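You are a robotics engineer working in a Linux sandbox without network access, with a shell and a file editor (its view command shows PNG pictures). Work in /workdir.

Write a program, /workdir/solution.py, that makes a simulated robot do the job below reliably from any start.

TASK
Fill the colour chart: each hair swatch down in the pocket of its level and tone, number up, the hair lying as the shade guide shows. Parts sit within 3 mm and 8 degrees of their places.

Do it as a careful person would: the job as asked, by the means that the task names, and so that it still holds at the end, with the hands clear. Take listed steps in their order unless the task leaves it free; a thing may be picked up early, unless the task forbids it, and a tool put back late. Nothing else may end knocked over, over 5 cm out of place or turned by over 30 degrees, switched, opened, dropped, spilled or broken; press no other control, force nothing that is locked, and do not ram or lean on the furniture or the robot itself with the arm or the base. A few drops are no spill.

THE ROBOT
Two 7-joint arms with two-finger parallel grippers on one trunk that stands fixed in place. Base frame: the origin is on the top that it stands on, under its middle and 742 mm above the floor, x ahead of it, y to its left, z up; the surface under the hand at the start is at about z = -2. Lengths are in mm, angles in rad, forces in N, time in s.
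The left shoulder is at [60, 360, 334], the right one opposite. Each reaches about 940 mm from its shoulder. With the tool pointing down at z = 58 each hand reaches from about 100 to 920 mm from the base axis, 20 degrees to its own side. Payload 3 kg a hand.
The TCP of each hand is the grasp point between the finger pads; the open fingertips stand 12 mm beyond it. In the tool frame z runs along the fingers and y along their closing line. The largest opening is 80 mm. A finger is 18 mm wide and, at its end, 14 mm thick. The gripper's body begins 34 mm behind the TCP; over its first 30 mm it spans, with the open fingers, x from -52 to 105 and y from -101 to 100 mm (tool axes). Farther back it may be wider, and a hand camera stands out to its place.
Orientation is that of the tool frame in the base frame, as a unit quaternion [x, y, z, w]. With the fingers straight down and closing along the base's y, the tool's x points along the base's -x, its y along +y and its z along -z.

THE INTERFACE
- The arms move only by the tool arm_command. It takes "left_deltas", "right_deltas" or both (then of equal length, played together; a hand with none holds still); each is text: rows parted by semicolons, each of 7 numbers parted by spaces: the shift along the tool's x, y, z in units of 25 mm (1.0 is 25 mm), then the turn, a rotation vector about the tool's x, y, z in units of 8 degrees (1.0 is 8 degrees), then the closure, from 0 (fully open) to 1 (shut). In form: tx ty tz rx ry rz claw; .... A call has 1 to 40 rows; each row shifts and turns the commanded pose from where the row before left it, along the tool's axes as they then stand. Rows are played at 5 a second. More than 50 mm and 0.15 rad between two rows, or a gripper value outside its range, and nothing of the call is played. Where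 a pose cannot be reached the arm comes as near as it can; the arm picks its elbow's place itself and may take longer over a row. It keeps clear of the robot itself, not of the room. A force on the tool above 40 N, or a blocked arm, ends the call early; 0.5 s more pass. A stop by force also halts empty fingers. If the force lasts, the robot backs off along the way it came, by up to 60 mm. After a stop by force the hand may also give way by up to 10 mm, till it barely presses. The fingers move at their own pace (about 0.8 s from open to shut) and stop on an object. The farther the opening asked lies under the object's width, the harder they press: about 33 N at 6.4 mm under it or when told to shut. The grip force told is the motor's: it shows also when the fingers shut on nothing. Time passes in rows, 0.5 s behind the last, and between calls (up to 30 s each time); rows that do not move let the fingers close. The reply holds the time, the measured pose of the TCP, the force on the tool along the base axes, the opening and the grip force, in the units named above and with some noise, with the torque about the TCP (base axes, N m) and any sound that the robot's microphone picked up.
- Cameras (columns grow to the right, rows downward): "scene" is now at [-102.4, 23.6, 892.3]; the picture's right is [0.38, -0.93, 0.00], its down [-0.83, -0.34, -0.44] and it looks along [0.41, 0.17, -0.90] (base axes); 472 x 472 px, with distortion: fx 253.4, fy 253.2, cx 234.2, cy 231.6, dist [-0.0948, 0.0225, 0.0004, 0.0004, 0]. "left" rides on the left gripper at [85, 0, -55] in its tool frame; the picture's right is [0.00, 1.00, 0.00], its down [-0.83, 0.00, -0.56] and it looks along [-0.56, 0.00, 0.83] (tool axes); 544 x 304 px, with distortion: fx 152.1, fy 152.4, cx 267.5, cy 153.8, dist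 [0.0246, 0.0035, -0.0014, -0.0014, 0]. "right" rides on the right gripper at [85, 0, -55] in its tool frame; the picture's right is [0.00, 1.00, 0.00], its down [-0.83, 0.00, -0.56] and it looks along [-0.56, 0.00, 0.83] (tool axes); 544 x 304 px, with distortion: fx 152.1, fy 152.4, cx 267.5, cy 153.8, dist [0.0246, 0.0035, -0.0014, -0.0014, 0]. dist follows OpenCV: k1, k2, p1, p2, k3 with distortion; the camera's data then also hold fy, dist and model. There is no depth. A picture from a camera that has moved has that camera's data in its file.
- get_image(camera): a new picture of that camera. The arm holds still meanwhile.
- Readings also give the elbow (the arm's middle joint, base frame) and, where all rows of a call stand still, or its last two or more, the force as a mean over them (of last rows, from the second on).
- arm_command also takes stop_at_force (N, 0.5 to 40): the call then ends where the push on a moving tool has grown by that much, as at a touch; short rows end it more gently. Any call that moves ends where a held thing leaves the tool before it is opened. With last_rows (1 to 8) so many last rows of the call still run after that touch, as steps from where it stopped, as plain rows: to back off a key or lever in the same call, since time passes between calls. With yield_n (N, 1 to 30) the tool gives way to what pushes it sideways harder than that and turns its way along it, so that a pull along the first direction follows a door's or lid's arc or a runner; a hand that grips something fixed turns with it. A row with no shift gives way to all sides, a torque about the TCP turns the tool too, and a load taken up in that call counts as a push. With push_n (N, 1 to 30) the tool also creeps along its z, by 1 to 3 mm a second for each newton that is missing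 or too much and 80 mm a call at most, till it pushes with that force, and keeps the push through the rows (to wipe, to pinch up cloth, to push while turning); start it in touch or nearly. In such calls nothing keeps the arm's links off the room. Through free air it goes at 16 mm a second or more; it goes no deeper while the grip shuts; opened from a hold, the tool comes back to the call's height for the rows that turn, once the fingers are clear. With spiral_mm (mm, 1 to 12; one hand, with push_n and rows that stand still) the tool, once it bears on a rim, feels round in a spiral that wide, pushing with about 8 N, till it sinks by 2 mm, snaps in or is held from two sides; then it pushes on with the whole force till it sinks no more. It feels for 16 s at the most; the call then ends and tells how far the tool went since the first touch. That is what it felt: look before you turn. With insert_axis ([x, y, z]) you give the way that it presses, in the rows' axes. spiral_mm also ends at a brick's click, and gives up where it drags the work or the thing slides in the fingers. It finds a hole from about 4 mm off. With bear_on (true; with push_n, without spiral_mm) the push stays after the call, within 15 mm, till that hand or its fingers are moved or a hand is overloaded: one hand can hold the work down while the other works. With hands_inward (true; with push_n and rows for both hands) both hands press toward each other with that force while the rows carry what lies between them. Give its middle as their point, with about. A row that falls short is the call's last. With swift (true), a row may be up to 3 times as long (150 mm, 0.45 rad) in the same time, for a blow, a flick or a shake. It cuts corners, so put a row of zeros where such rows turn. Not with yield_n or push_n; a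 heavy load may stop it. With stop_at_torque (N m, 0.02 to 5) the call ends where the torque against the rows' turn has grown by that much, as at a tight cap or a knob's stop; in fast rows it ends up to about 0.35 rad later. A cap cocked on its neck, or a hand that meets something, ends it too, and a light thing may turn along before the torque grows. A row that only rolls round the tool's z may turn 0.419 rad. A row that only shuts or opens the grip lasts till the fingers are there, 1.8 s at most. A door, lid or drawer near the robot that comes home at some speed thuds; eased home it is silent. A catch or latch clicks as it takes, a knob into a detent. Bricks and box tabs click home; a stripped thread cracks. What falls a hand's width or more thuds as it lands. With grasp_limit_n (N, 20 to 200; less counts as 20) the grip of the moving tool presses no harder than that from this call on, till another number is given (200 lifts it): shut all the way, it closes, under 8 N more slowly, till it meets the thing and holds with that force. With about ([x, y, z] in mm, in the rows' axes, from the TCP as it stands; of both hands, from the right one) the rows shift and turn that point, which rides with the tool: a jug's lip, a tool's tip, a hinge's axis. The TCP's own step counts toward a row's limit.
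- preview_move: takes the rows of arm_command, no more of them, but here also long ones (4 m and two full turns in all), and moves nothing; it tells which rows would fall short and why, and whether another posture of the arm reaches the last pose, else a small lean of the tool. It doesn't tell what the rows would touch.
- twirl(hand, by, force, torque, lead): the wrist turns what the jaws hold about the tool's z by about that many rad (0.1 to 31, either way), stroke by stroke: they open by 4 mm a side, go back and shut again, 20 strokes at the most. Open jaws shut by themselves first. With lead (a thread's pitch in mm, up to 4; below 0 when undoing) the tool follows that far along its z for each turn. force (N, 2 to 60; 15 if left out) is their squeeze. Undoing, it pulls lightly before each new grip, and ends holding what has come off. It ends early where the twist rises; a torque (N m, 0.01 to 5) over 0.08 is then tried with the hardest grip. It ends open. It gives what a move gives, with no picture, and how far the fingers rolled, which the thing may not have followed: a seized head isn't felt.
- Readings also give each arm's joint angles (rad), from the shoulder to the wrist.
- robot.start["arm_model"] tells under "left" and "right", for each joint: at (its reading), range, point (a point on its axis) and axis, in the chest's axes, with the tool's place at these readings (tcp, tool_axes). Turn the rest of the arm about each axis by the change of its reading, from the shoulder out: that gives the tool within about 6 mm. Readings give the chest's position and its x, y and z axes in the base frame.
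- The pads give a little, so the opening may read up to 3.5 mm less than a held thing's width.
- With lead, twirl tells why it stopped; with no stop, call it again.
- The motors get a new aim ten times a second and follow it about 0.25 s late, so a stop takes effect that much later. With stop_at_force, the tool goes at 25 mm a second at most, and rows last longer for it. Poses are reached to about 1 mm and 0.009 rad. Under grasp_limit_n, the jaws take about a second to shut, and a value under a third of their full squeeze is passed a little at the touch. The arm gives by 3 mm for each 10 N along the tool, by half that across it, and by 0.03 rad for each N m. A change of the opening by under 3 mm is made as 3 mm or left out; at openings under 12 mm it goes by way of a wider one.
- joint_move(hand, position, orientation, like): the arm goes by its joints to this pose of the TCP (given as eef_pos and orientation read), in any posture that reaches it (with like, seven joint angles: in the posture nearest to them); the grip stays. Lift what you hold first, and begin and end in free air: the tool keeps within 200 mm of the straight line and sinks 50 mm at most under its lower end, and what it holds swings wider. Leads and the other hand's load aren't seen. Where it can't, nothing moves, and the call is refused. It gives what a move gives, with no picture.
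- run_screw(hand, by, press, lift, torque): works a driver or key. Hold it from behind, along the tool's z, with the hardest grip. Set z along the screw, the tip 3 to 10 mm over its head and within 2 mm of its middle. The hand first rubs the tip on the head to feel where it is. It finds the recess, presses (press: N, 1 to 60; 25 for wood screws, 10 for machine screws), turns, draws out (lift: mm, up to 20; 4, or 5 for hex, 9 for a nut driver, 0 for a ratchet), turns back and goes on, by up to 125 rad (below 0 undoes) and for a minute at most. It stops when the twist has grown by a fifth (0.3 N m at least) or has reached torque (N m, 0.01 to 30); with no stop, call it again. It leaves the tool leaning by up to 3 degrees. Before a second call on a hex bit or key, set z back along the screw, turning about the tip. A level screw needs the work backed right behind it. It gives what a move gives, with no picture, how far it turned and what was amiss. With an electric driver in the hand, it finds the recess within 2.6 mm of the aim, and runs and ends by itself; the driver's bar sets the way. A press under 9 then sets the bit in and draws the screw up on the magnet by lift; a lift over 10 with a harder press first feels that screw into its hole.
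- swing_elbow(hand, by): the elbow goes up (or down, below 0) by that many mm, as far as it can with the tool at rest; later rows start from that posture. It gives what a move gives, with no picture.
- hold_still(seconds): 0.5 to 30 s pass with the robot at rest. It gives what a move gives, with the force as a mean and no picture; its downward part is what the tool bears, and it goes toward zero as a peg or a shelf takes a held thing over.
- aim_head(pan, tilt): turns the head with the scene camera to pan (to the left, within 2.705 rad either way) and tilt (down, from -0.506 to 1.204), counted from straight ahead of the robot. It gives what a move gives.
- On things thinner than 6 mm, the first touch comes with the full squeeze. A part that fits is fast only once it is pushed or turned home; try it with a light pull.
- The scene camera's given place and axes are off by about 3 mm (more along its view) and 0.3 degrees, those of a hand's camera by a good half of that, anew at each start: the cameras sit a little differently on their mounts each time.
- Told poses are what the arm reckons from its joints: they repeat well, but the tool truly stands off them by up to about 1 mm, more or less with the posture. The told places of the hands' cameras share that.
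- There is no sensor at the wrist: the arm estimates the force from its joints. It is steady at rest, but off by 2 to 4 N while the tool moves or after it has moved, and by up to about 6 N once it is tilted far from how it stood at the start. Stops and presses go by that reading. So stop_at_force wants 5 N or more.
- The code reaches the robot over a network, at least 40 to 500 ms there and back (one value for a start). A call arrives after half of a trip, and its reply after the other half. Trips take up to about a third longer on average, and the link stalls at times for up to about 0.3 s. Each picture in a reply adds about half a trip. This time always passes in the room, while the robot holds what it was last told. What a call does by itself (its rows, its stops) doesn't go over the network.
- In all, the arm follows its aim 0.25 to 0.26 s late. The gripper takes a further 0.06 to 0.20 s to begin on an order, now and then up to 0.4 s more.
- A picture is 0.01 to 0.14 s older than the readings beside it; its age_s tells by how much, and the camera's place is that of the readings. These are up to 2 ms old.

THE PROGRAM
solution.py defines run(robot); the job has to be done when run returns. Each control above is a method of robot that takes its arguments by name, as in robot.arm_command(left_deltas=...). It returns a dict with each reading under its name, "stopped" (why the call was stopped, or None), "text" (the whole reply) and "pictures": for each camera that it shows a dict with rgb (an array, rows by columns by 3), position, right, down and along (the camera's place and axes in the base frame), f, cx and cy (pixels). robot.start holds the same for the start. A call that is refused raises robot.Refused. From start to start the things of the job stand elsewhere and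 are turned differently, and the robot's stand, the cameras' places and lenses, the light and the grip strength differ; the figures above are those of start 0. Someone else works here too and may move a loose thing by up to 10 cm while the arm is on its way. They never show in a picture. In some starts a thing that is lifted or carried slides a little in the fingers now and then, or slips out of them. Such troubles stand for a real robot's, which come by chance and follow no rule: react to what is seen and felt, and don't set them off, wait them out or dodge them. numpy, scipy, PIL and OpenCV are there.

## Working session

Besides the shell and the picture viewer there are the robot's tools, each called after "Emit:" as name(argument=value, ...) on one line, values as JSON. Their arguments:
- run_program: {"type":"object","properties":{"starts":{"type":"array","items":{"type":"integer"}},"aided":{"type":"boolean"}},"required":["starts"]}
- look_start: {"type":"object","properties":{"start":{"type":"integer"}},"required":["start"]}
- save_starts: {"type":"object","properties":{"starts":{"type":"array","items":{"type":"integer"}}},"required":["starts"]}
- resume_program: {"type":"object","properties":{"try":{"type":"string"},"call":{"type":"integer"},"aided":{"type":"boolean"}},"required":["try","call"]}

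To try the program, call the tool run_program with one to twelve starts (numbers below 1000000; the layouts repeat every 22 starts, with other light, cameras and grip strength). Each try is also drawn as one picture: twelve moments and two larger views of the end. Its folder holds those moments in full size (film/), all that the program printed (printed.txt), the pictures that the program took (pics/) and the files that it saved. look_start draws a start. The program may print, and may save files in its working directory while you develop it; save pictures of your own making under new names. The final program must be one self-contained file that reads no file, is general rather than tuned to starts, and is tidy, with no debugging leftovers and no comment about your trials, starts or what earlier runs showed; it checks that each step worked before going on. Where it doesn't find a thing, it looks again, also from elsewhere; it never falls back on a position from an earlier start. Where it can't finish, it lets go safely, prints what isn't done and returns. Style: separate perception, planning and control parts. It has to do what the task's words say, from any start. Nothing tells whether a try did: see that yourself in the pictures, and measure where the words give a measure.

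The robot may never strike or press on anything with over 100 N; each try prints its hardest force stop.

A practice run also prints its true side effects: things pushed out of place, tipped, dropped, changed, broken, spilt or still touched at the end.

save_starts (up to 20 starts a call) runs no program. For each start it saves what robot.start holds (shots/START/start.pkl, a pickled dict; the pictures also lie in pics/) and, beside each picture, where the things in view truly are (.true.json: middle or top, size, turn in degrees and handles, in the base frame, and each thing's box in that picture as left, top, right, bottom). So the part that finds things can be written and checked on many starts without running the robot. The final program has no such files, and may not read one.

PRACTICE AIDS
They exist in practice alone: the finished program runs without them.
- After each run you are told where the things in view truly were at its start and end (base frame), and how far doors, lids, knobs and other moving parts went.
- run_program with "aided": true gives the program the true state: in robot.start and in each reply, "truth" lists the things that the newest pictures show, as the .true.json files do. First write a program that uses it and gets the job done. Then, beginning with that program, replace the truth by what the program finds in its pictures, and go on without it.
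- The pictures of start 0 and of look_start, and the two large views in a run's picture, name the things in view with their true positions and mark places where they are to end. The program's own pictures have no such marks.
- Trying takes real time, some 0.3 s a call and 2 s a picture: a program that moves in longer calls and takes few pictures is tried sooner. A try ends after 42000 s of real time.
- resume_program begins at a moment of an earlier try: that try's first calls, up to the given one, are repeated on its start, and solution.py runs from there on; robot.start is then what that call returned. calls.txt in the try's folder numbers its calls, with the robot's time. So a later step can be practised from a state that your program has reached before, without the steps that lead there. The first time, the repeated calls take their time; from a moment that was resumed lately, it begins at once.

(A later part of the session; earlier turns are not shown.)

View /workdir/tmp/sc0.png

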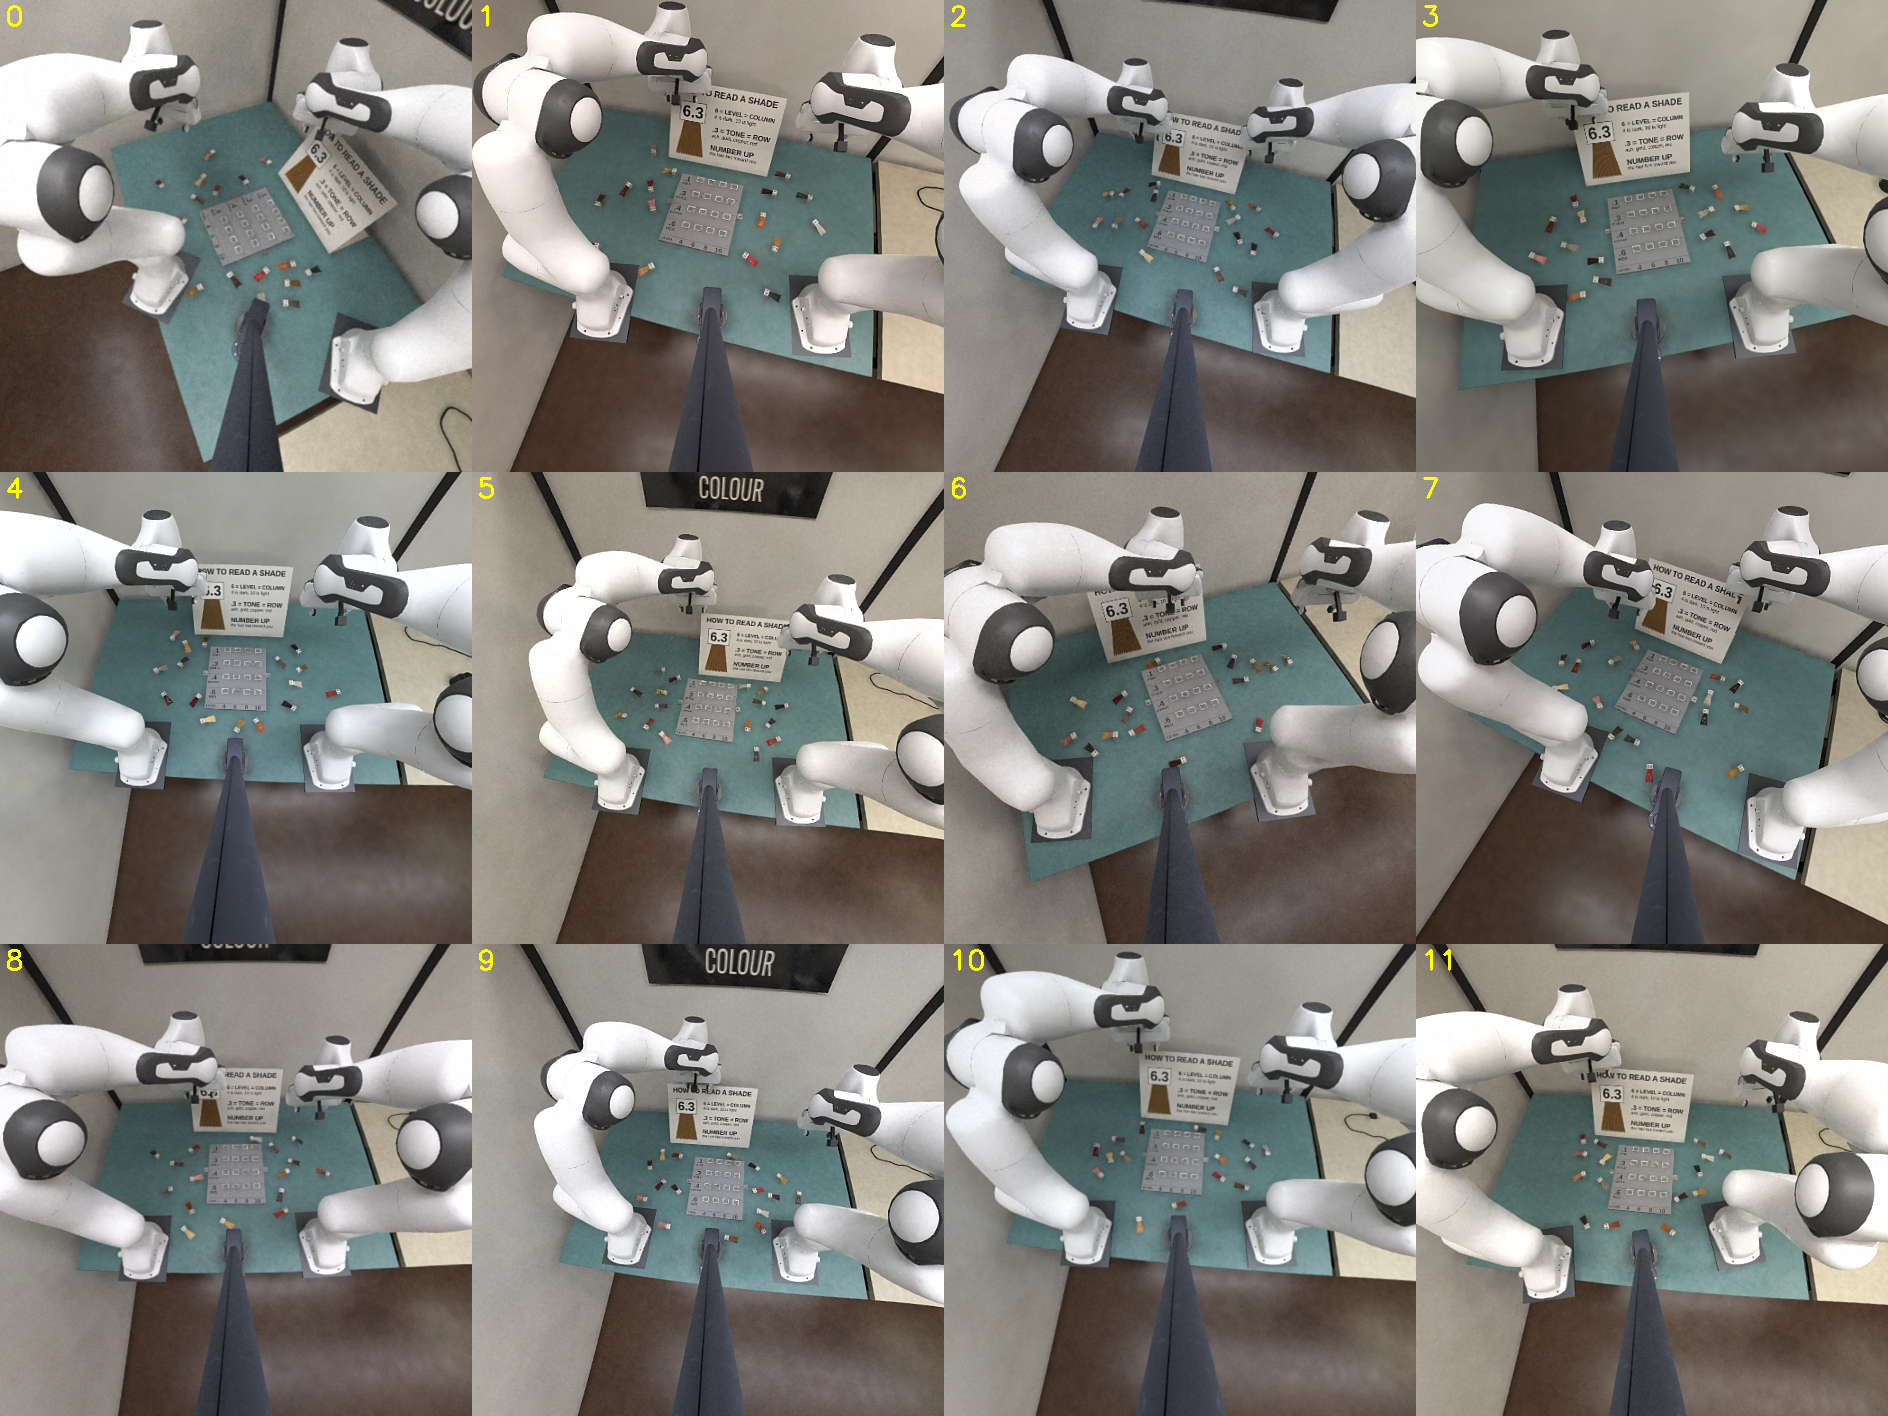

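View /workdir/tmp/sc1.png

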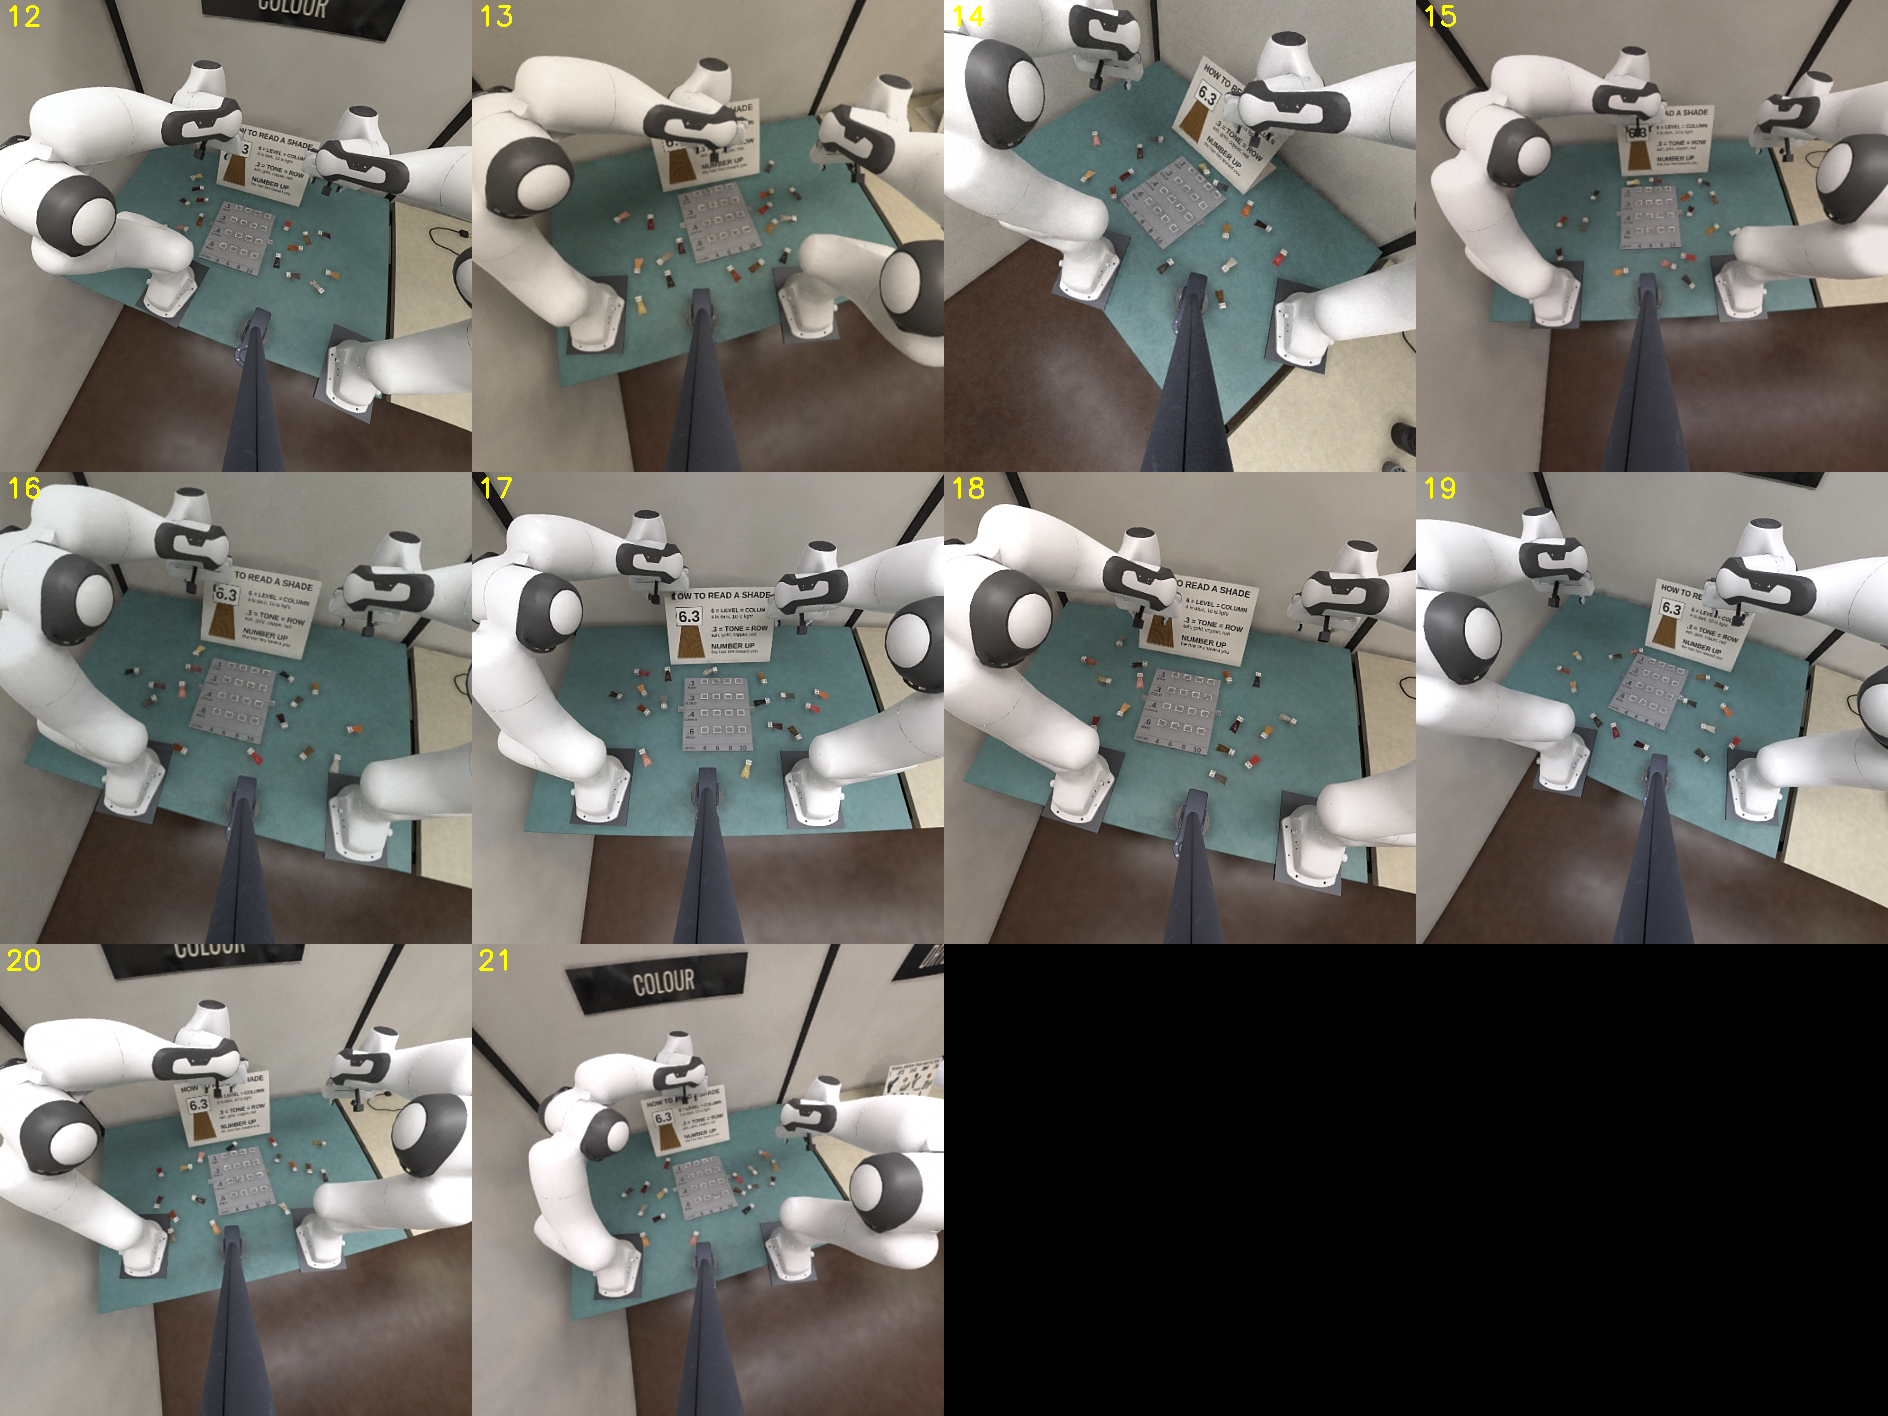

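View /workdir/tmp/a.png

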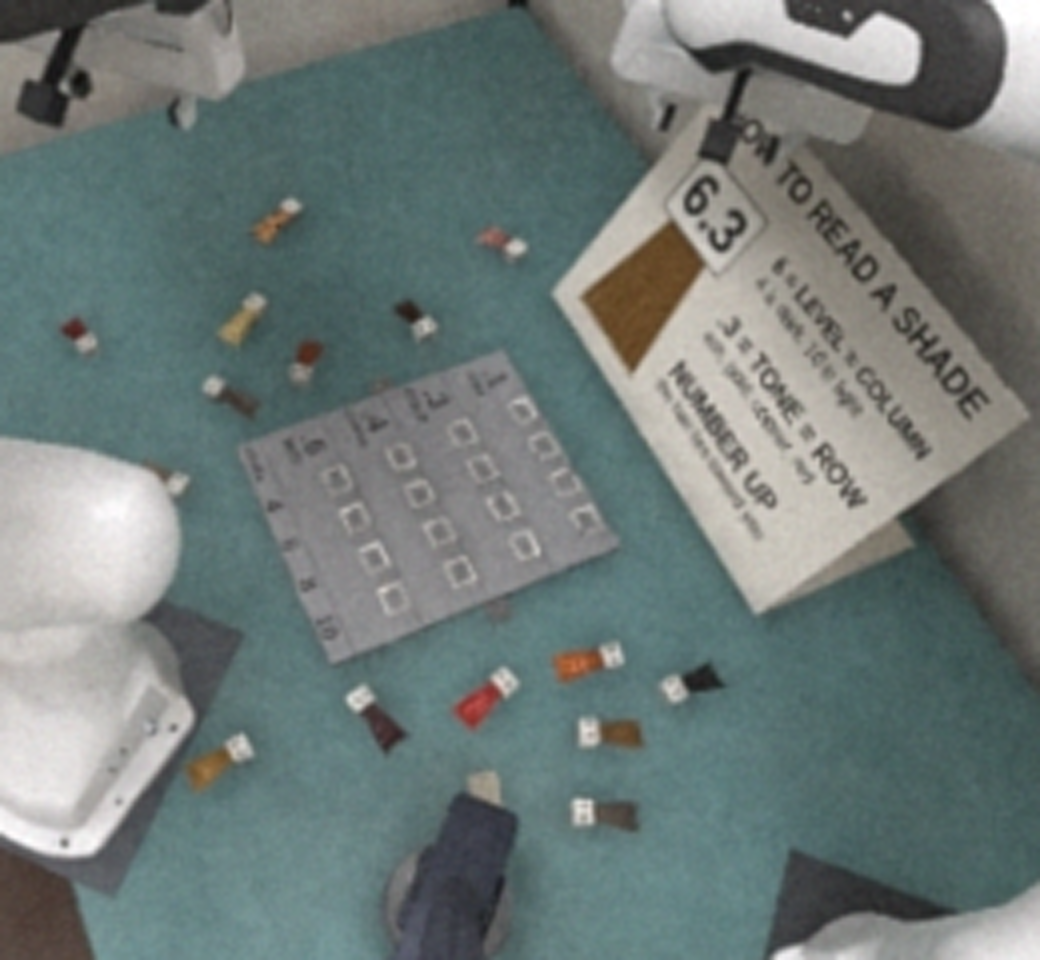

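View /workdir/tmp/b.png

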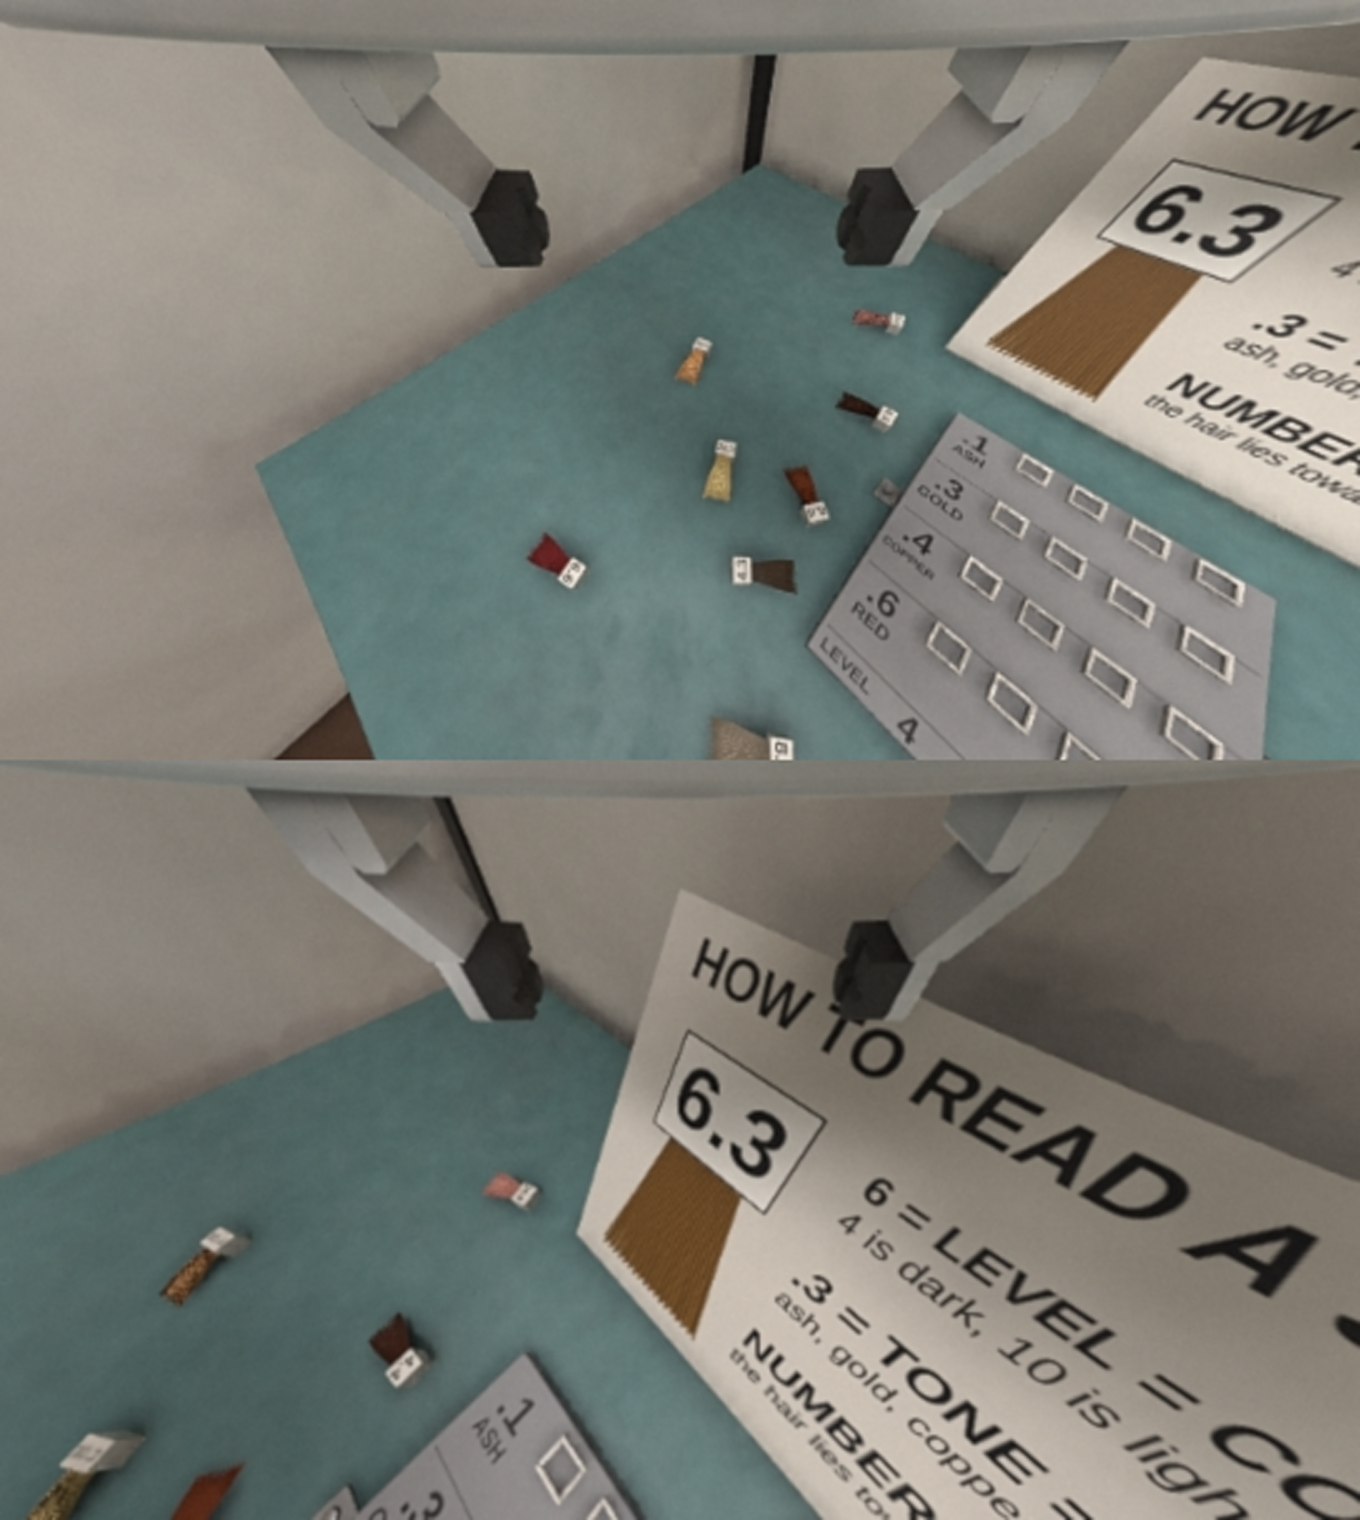

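```bash
cd /workdir; cat > dev/common.py <<'E'
import pickle,json,numpy as np,cv2
def load(i): return pickle.load(open(f'/workdir/shots/{i}/start.pkl','rb'))
def truth(i):
    out={}
    for c in ('scene','left','right'):
        for t in json.load(open(f'/workdir/shots/{i}/pics/000_{c}.true.json'))['things']:
            out[(t['name'],)+tuple(t.get('centre',t.get('top',[])))]=t
    return list(out.values())
def project(p,P):
    P=np.asarray(P,float)-np.asarray(p['position'])
    z=P@np.asarray(p['along']); x=P@np.asarray(p['right'])/z; y=P@np.asarray(p['down'])/z
    k1,k2,p1,p2,k3=p['dist']; r2=x*x+y*y; g=1+k1*r2+k2*r2*r2+k3*r2**3
    u=(x*g+2*p1*x*y+p2*(r2+2*x*x))*p['f']+p['cx']; v=(y*g+p1*(r2+2*y*y)+2*p2*x*y)*p['fy']+p['cy']
    u=np.where(z>0,u,-1e4)
    return np.stack([u,v],-1)
def topview(p,x0,x1,y0,y1,z,s):
    # picture up = +x, picture left = +y
    X,Y=np.meshgrid(np.arange(x1,x0,-s),np.arange(y1,y0,-s),indexing='ij')
    uv=project(p,np.stack([X,Y,np.full_like(X,z)],-1).astype(float)).astype(np.float32)
    return cv2.remap(p['rgb'],uv[...,0],uv[...,1],cv2.INTER_CUBIC)
def loadpic(path):
    p=json.load(open(path[:-4]+'.json')); p['rgb']=cv2.imread(path)[:,:,::-1].copy()
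    for k in ('position','right','down','along','dist'): p[k]=np.array(p[k],float)
    return p
E
cd dev; python3 -c "
from common import *
ims=[]
for i in range(22):
    s=load(i);T=truth(i)
    im=topview(s['pictures']['scene'],-100,900,-700,700,0,3.)[:,:,::-1].copy()
    P=np.array([t['centre'] for t in T])
    for t in T:
        c=t['centre'];cv2.circle(im,(int((700-c[1])/3),int((900-c[0])/3)),11,(255,0,255),1)
    D=np.linalg.norm(P[:,None,:2]-P[None,:,:2],axis=2)+np.eye(len(P))*1e3
    print(i,len(T),set(t['name'] for t in T),set(t['tilt'] for t in T),set(tuple(t['size']) for t in T),'x',P[:,0].min(),P[:,0].max(),'y',P[:,1].min(),P[:,1].max(),'mind %.0f'%D.min(),'post %.0f'%np.hypot(P[:,0],P[:,1]).min(),'base %.0f'%np.hypot(P[:,0]-60,abs(P[:,1])-360).min())
    cv2.putText(im,str(i),(5,25),0,0.9,(0,255,255),2)
    ims.append(im)
ims+= [ims[0]*0]*2
cv2.imwrite('../tmp/a.png',np.vstack([np.hstack(ims[r*4:r*4+4]) for r in range(6)]))
"
```

```text
0 16 {'hair swatch'} {0} {(25.0, 56.0, 18.0)} x 39.0 697.0 y -138.0 577.0 mind 69 post 93 base 134
1 16 {'hair swatch'} {0} {(25.0, 56.0, 18.0)} x 82.0 677.0 y -383.0 462.0 mind 95 post 215 base 153
2 16 {'hair swatch'} {0} {(25.0, 56.0, 18.0)} x 112.0 588.0 y -355.0 420.0 mind 72 post 212 base 158
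3 16 {'shade guide', 'hair swatch'} {0} {(25.0, 56.0, 18.0), (420.0, 193.0, 265.0)} x 116.0 670.0 y -423.0 373.0 mind 75 post 218 base 147
4 16 {'hair swatch'} {0} {(25.0, 56.0, 18.0)} x 145.0 588.0 y -416.0 339.0 mind 79 post 146 base 211
5 16 {'hair swatch'} {0} {(25.0, 56.0, 18.0)} x 166.0 577.0 y -324.0 429.0 mind 66 post 255 base 192
6 16 {'hair swatch'} {0} {(25.0, 56.0, 18.0)} x 111.0 574.0 y -514.0 347.0 mind 62 post 114 base 152
7 16 {'hair swatch'} {0} {(25.0, 56.0, 18.0)} x 58.0 563.0 y -210.0 568.0 mind 71 post 94 base 158
8 16 {'hair swatch'} {0} {(25.0, 56.0, 18.0)} x 85.0 536.0 y -422.0 373.0 mind 80 post 121 base 175
9 16 {'hair swatch'} {0} {(25.0, 56.0, 18.0)} x 57.0 472.0 y -397.0 342.0 mind 73 post 102 base 139
10 16 {'hair swatch'} {0} {(25.0, 56.0, 18.0)} x 60.0 516.0 y -401.0 378.0 mind 70 post 141 base 184
11 16 {'shade guide', 'hair swatch'} {0} {(25.0, 56.0, 18.0), (420.0, 193.0, 265.0)} x 79.0 611.0 y -430.0 224.0 mind 83 post 134 base 178
12 15 {'shade guide', 'hair swatch'} {0} {(25.0, 56.0, 18.0), (420.0, 193.0, 265.0)} x 263.0 679.0 y -204.0 553.0 mind 73 post 274 base 229
13 16 {'hair swatch'} {0} {(25.0, 56.0, 18.0)} x 50.0 611.0 y -410.0 302.0 mind 71 post 175 base 147
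14 16 {'shade guide', 'hair swatch'} {0} {(25.0, 56.0, 18.0), (420.0, 193.0, 265.0)} x 35.0 632.0 y -256.0 550.0 mind 88 post 97 base 198
15 16 {'hair swatch'} {0} {(25.0, 56.0, 18.0)} x 55.0 541.0 y -387.0 372.0 mind 79 post 150 base 129
16 16 {'shade guide', 'hair swatch'} {0} {(25.0, 56.0, 18.0), (420.0, 193.0, 265.0)} x 146.0 700.0 y -346.0 508.0 mind 69 post 168 base 148
17 16 {'hair swatch'} {0} {(25.0, 56.0, 18.0)} x 94.0 492.0 y -452.0 369.0 mind 76 post 166 base 154
18 16 {'shade guide', 'hair swatch'} {0} {(25.0, 56.0, 18.0), (420.0, 193.0, 265.0)} x 151.0 699.0 y -261.0 533.0 mind 76 post 160 base 177
19 16 {'shade guide', 'hair swatch'} {0} {(25.0, 56.0, 18.0), (420.0, 193.0, 265.0)} x 116.0 654.0 y -287.0 484.0 mind 91 post 141 base 142
20 16 {'hair swatch'} {0} {(25.0, 56.0, 18.0)} x 62.0 506.0 y -460.0 328.0 mind 75 post 116 base 113
21 16 {'hair swatch'} {0} {(25.0, 56.0, 18.0)} x 116.0 534.0 y -405.0 355.0 mind 74 post 122 base 124
```

View /workdir/tmp/a.png

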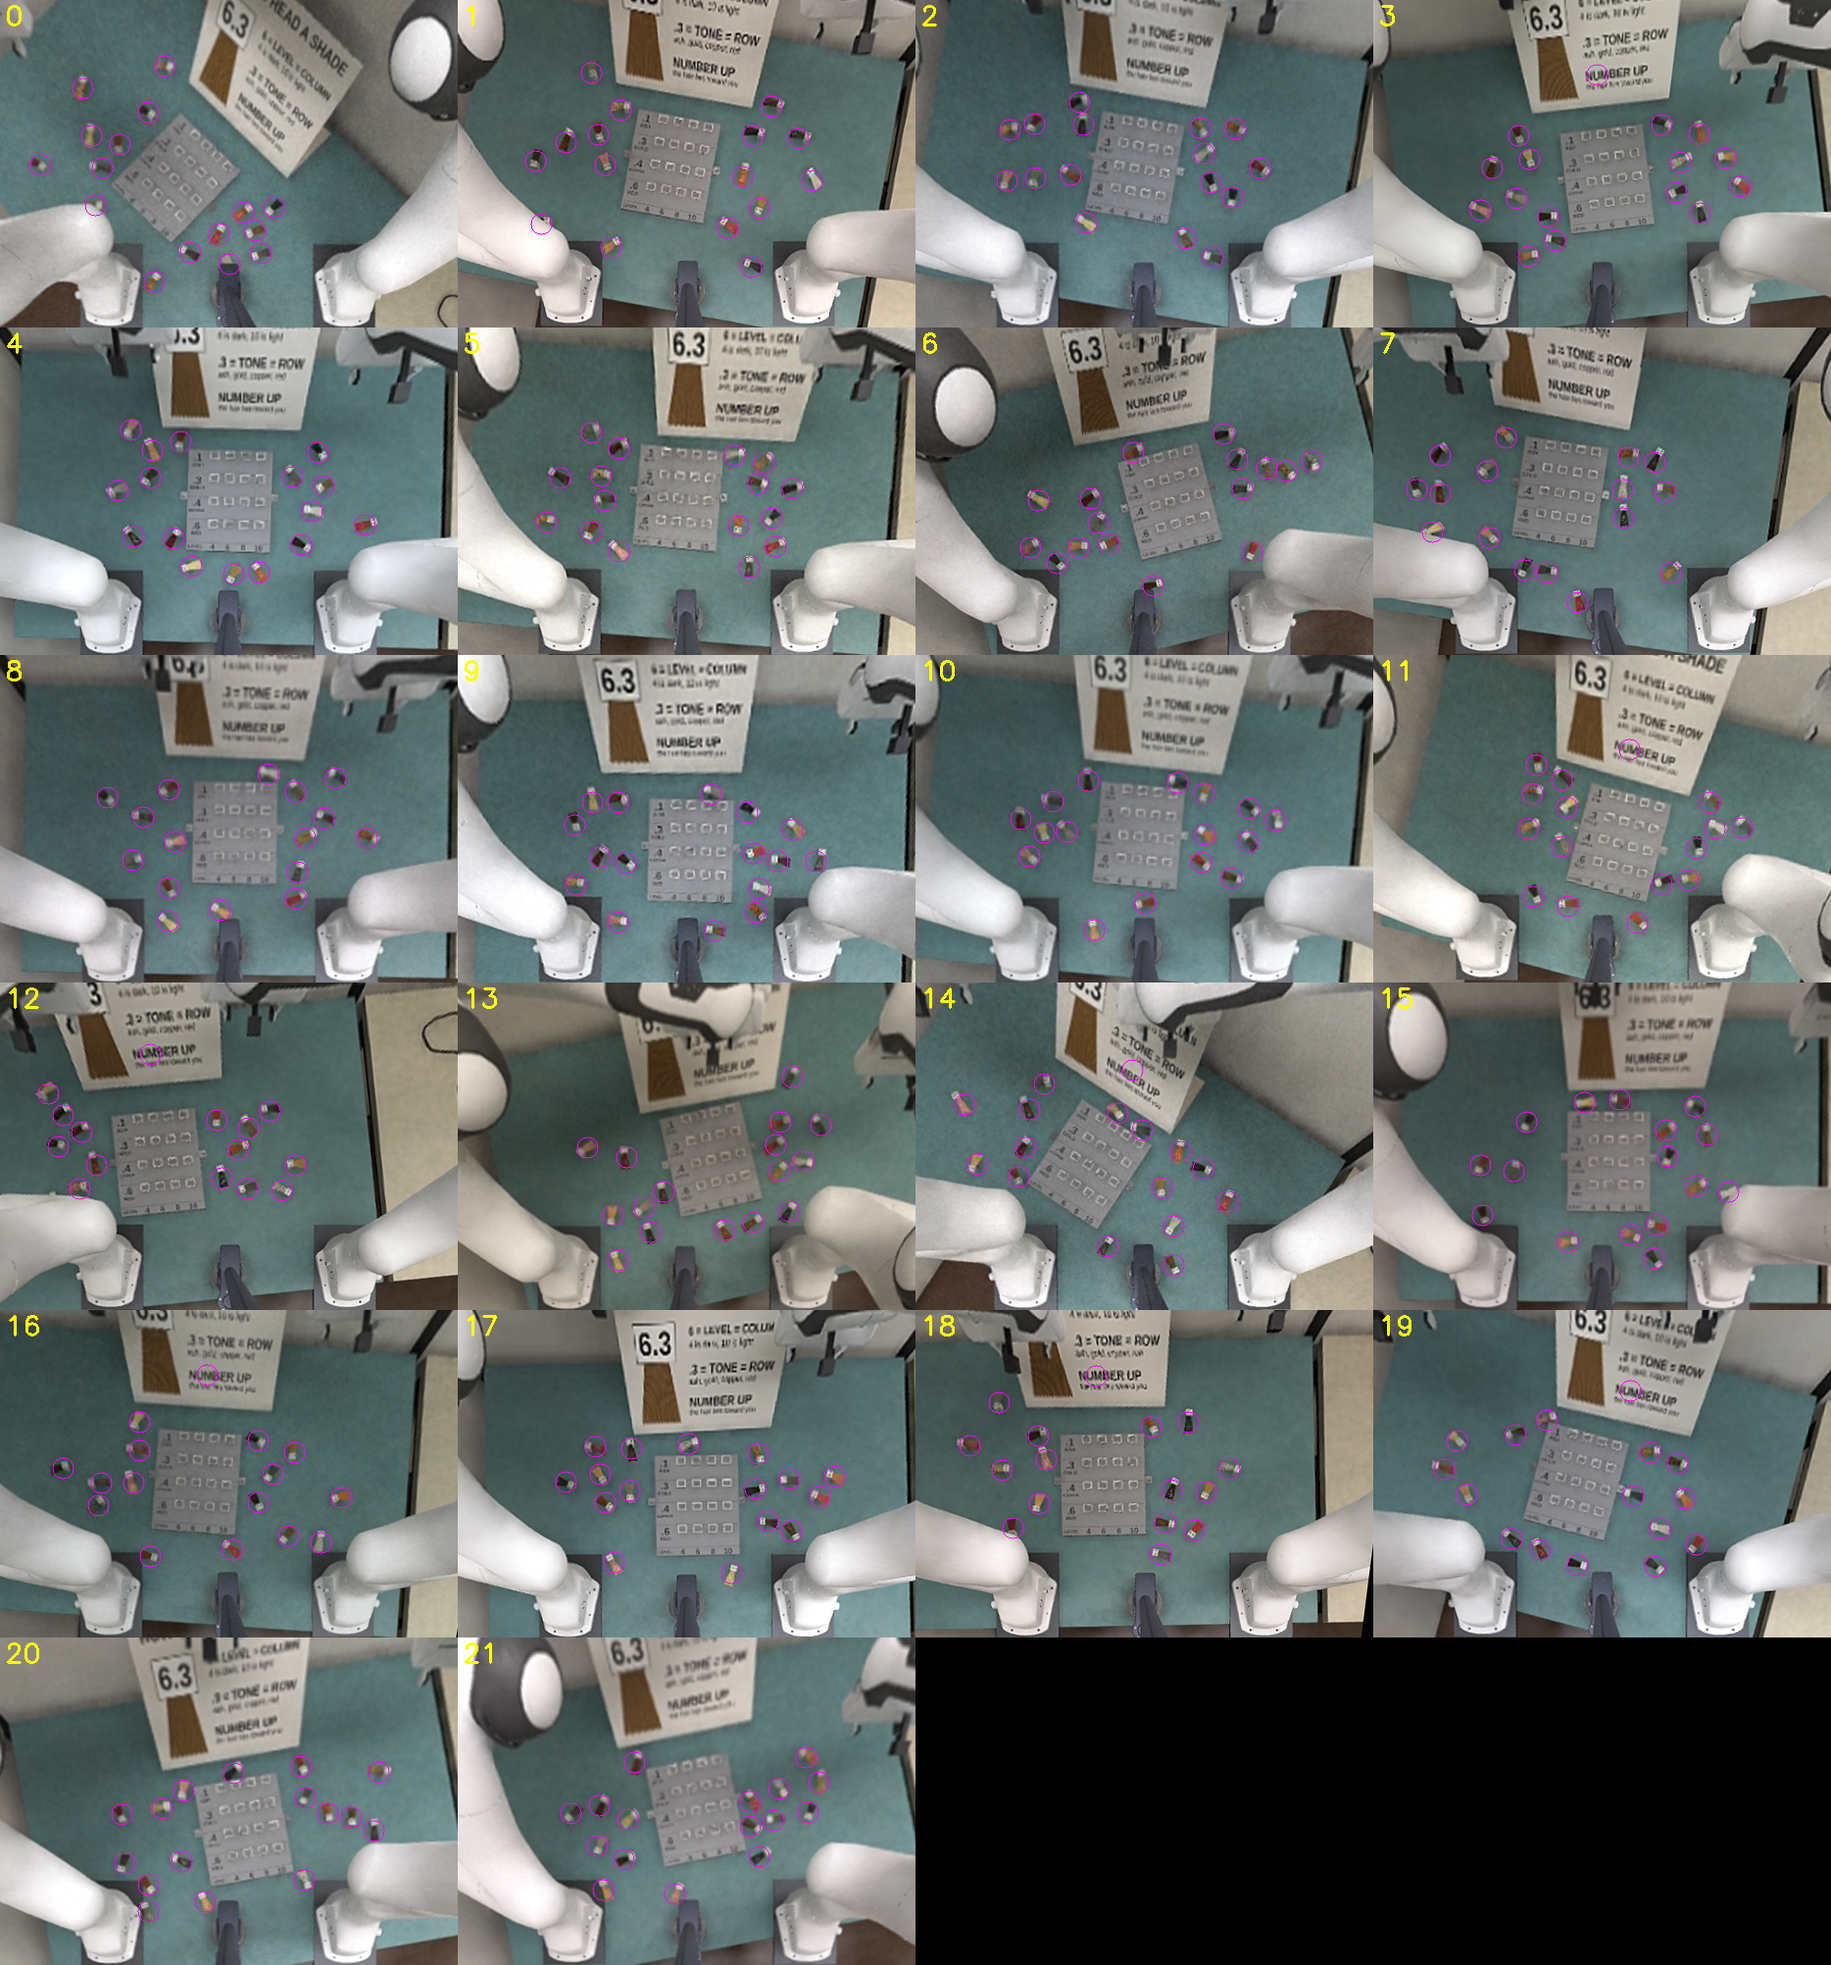

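```bash
cd /workdir; cat > dev/exlib.py <<'E'
import numpy as np, json, time
from scipy.spatial.transform import Rotation as Rot
def down(yaw):
    # tool x (camera side) points to heading yaw
    c,s=np.cos(yaw),np.sin(yaw)
    return np.array([[c,s,0],[s,-c,0],[0,0,-1.]])
class X:
    def __init__(s,robot):
        s.r=robot; s.last=robot.start; s.claw={'left':0.,'right':0.}
    def pose(s,h):
        return np.array(s.last[h+'_eef_pos'],float),Rot.from_quat(s.last[h+'_orientation']).as_matrix()
    def rows(s,h,wps,step=40,turn=0.14,frm=None):
        p,R=frm or s.pose(h); out=[]
        for q,Q in wps:
            q=np.array(q,float); rv=Rot.from_matrix(R.T@Q).as_rotvec()
            n=max(1,int(np.ceil(max(np.linalg.norm(q-p)/step,np.linalg.norm(rv)/turn))))
            d=(q-p)/n; dR=Rot.from_rotvec(rv/n).as_matrix()
            for i in range(n):
                out.append(list(R.T@d/25)+list(np.degrees(rv/n)/8)+[s.claw[h]]); R=R@dR
            p=q
        return out
    def txt(s,rows): return '; '.join(' '.join('%.4f'%v for v in r) for r in rows)
    def move(s,h,wps,step=40,**k):
        rows=s.rows(h,wps,step)
        for i in range(0,len(rows),40):
            s.last=s.r.arm_command(**{h+'_deltas':s.txt(rows[i:i+40])},**k)
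            if s.last['stopped']: print('STOPPED',s.last['stopped']);break
        p,R=s.pose(h)
        print('move',h,np.round(wps[-1][0],1),'err',np.round(p-wps[-1][0],1),np.round(np.degrees(Rot.from_matrix(R@wps[-1][1].T).as_rotvec()),2),'t',s.last['clock'],'F',s.last[h+'_ft_force'],'w',s.last[h+'_gripper_width'],list(s.last['pictures']))
        return s.last
    def grip(s,h,w,**k):
        s.claw[h]=1-w/80
        s.last=s.r.arm_command(**{h+'_deltas':s.txt([[0]*6+[s.claw[h]]])},**k)
        print('grip',w,s.last[h+'_gripper_width'],s.last[h+'_gripper_force'],s.last['clock'],s.last['stopped'],s.last[h+'_eef_pos'],s.last[h+'_ft_force'])
    def prev(s,h,wps):
        return s.r.preview_move(**{h+'_deltas':s.txt(s.rows(h,wps,1e4,3.))})
    def pic(s,c):
        r=s.r.get_image(camera=c); return r
E
cat > dev/ex1.py <<'E'
def run(robot):
    x=X(robot)
    print(robot.start.keys()); print(robot.start['truth'] if 'truth' in robot.start else None)
    r=x.move('left',[((400,60,200),down(np.pi))]); print(r['text']); print(r.keys())
    r=x.pic('left'); print(r['text']); print(r.keys())
    x.move('left',[((400,0,100),down(np.pi))]); x.pic('left')
    x.move('left',[((400,0,45),down(np.pi))]); x.pic('left')
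    x.move('left',[((400,0,45),down(np.pi))]);
    x.move('left',[((400,0,45),down(np.pi))]);
    x.move('right',[((400,-330,120),down(-np.pi/2)@Rot.from_euler('y',-35,degrees=True).as_matrix())]); x.pic('right'); x.pic('scene')
    x.move('left',[((380,60,45),down(np.pi/2))]); x.pic('left'); x.pic('right')
    for tgt in [(100,0,30),(150,0,30),(60,240,30),(200,360,30)]:
        for yaw in (0.01,np.pi/2,np.pi):
            r=x.prev('left',[(tgt,down(yaw))]); print(tgt,yaw,r)
E
cat dev/exlib.py dev/ex1.py > solution.py; cd dev; python3 -c "
from common import *
for i in (3,11,14):
  print([t for t in truth(i) if t['name']!='hair swatch'])
for t in truth(4): print(t['centre'],t['yaw'])
"; fc-list | head
```

```text
[{'name': 'shade guide', 'centre': [670.0, 15.0, 128.0], 'size': [420.0, 193.0, 265.0], 'yaw': -84.0, 'tilt': 0, 'foot_top_z': [-5.0, 260.0], 'box': [313, 145, 567, 302]}]
[{'name': 'shade guide', 'centre': [611.0, -84.0, 124.0], 'size': [420.0, 193.0, 265.0], 'yaw': -106.0, 'tilt': 0, 'foot_top_z': [-9.0, 256.0], 'box': [310, 121, 550, 293]}]
[{'name': 'shade guide', 'centre': [632.0, 35.0, 124.0], 'size': [420.0, 193.0, 265.0], 'yaw': -124.0, 'tilt': 0, 'foot_top_z': [-9.0, 257.0], 'box': [152, 70, 389, 288]}]
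[519.0, -273.0, 4.0] 116.0
[444.0, -196.0, 4.0] -47.0
[401.0, 339.0, 4.0] 28.0
[339.0, -255.0, 4.0] -1.0
[439.0, 241.0, 4.0] 58.0
[415.0, -291.0, 4.0] 32.0
[145.0, -14.0, 4.0] 63.0
[169.0, 113.0, 4.0] 19.0
[260.0, 292.0, 4.0] -52.0
[552.0, 148.0, 4.0] 84.0
[151.0, -93.0, 4.0] -55.0
[524.0, 234.0, 4.0] -66.0
[235.0, -221.0, 4.0] 145.0
[254.0, 168.0, 4.0] -128.0
[297.0, -416.0, 4.0] -166.0
[588.0, 299.0, 4.0] 72.0bash: fc-list: command not found
```

Emit:
run_program(starts=[4])

```text
start 4: the program ran to its end; ended at 14 s after 26 calls; force stops 0; side effects: none; picture: runs/004_start4/film.png
truly, at the start (base frame, mm): hair swatch middle [519.0, -273.0, 4.0], turned 116.0 degrees; hair swatch middle [444.0, -196.0, 4.0], turned -47.0 degrees; hair swatch middle [401.0, 339.0, 4.0], turned 28.0 degrees; hair swatch middle [339.0, -255.0, 4.0], turned -1.0 degrees; hair swatch middle [439.0, 241.0, 4.0], turned 58.0 degrees; hair swatch middle [415.0, -291.0, 4.0], turned 32.0 degrees; hair swatch middle [145.0, -14.0, 4.0], turned 63.0 degrees; hair swatch middle [169.0, 113.0, 4.0], turned 19.0 degrees; hair swatch middle [260.0, 292.0, 4.0], turned -52.0 degrees; hair swatch middle [552.0, 148.0, 4.0], turned 84.0 degrees; hair swatch middle [151.0, -93.0, 4.0], turned -55.0 degrees; hair swatch middle [524.0, 234.0, 4.0], turned -66.0 degrees; hair swatch middle [235.0, -221.0, 4.0], turned 145.0 degrees; hair swatch middle [254.0, 168.0, 4.0], turned -128.0 degrees; hair swatch middle [297.0, -416.0, 4.0], turned -166.0 degrees; hair swatch middle [588.0, 299.0, 4.0], turned 72.0 degrees
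truly, at the end (base frame, mm): hair swatch middle [519.0, -273.0, 4.0], turned 116.0 degrees; hair swatch middle [444.0, -196.0, 4.0], turned -47.0 degrees; hair swatch middle [401.0, 339.0, 4.0], turned 28.0 degrees; hair swatch middle [339.0, -255.0, 4.0], turned -1.0 degrees; hair swatch middle [439.0, 241.0, 4.0], turned 58.0 degrees; hair swatch middle [415.0, -291.0, 4.0], turned 32.0 degrees; hair swatch middle [145.0, -14.0, 4.0], turned 63.0 degrees; hair swatch middle [169.0, 113.0, 4.0], turned 19.0 degrees; hair swatch middle [260.0, 292.0, 4.0], turned -52.0 degrees; hair swatch middle [552.0, 148.0, 4.0], turned 84.0 degrees; hair swatch middle [151.0, -93.0, 4.0], turned -55.0 degrees; hair swatch middle [524.0, 234.0, 4.0], turned -66.0 degrees; hair swatch middle [235.0, -221.0, 4.0], turned 145.0 degrees; hair swatch middle [254.0, 168.0, 4.0], turned -128.0 degrees; hair swatch middle [297.0, -416.0, 4.0], turned -166.0 degrees; hair swatch middle [588.0, 299.0, 4.0], turned 72.0 degrees
 would fall short: row 1 (row 1: the arm would meet the robot's body; short by 121.0 mm and 0.506 rad; no clear posture reaches the last pose from here)", 'left hand would fall short': "row 1 (row 1: the arm would meet the robot's body; short by 121.0 mm and 0.506 rad; no clear posture reaches the last pose from here)", 'pictures': {}}
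(60, 240, 30) 1.5707963267948966 {'stopped': None, 'text': "left hand would fall short: row 1 (row 1: the arm would meet the robot's body; short by 109.0 mm and 0.0 rad; no clear posture reaches the last pose from here)", 'left hand would fall short': "row 1 (row 1: the arm would meet the robot's body; short by 109.0 mm and 0.0 rad; no clear posture reaches the last pose from here)", 'pictures': {}}
(60, 240, 30) 3.141592653589793 {'stopped': None, 'text': "left hand would fall short: row 1 (row 1: the arm would meet the robot's body; short by 85.0 mm and 0.349 rad; no clear posture reaches the last pose from here)", 'left hand would fall short': "row 1 (row 1: the arm would meet the robot's body; short by 85.0 mm and 0.349 rad; no clear posture reaches the last pose from here)", 'pictures': {}}
(200, 360, 30) 0.01 {'stopped': None, 'text': "left hand would fall short: row 1 (row 1: the arm would meet the robot's body; short by 30.0 mm and 0.14 rad; no clear posture reaches the last pose from here; it does with the tool turned by [-0.367, 0.367, 0.0] rad about the base axes)", 'left hand would fall short': "row 1 (row 1: the arm would meet the robot's body; short by 30.0 mm and 0.14 rad; no clear posture reaches the last pose from here; it does with the tool turned by [-0.367, 0.367, 0.0] rad about the base axes)", 'pictures': {}}
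(200, 360, 30) 1.5707963267948966 {'stopped': None, 'text': "left hand would fall short: row 1 (row 1: the arm would meet the robot's body; short by 89.0 mm and 0.0 rad; no clear posture reaches the last pose from here)", 'left hand would fall short': "row 1 (row 1: the arm would meet the robot's body; short by 89.0 mm and 0.0 rad; no clear posture reaches the last pose from here)", 'pictures': {}}
(200, 360, 30) 3.141592653589793 {'stopped': None, 'text': "left hand would fall short: row 1 (row 1: the arm would meet the robot's body; short by 105.0 mm and 0.471 rad; no clear posture reaches the last pose from here)", 'left hand would fall short': "row 1 (row 1: the arm would meet the robot's body; short by 105.0 mm and 0.471 rad; no clear posture reaches the last pose from here)", 'pictures': {}}
```

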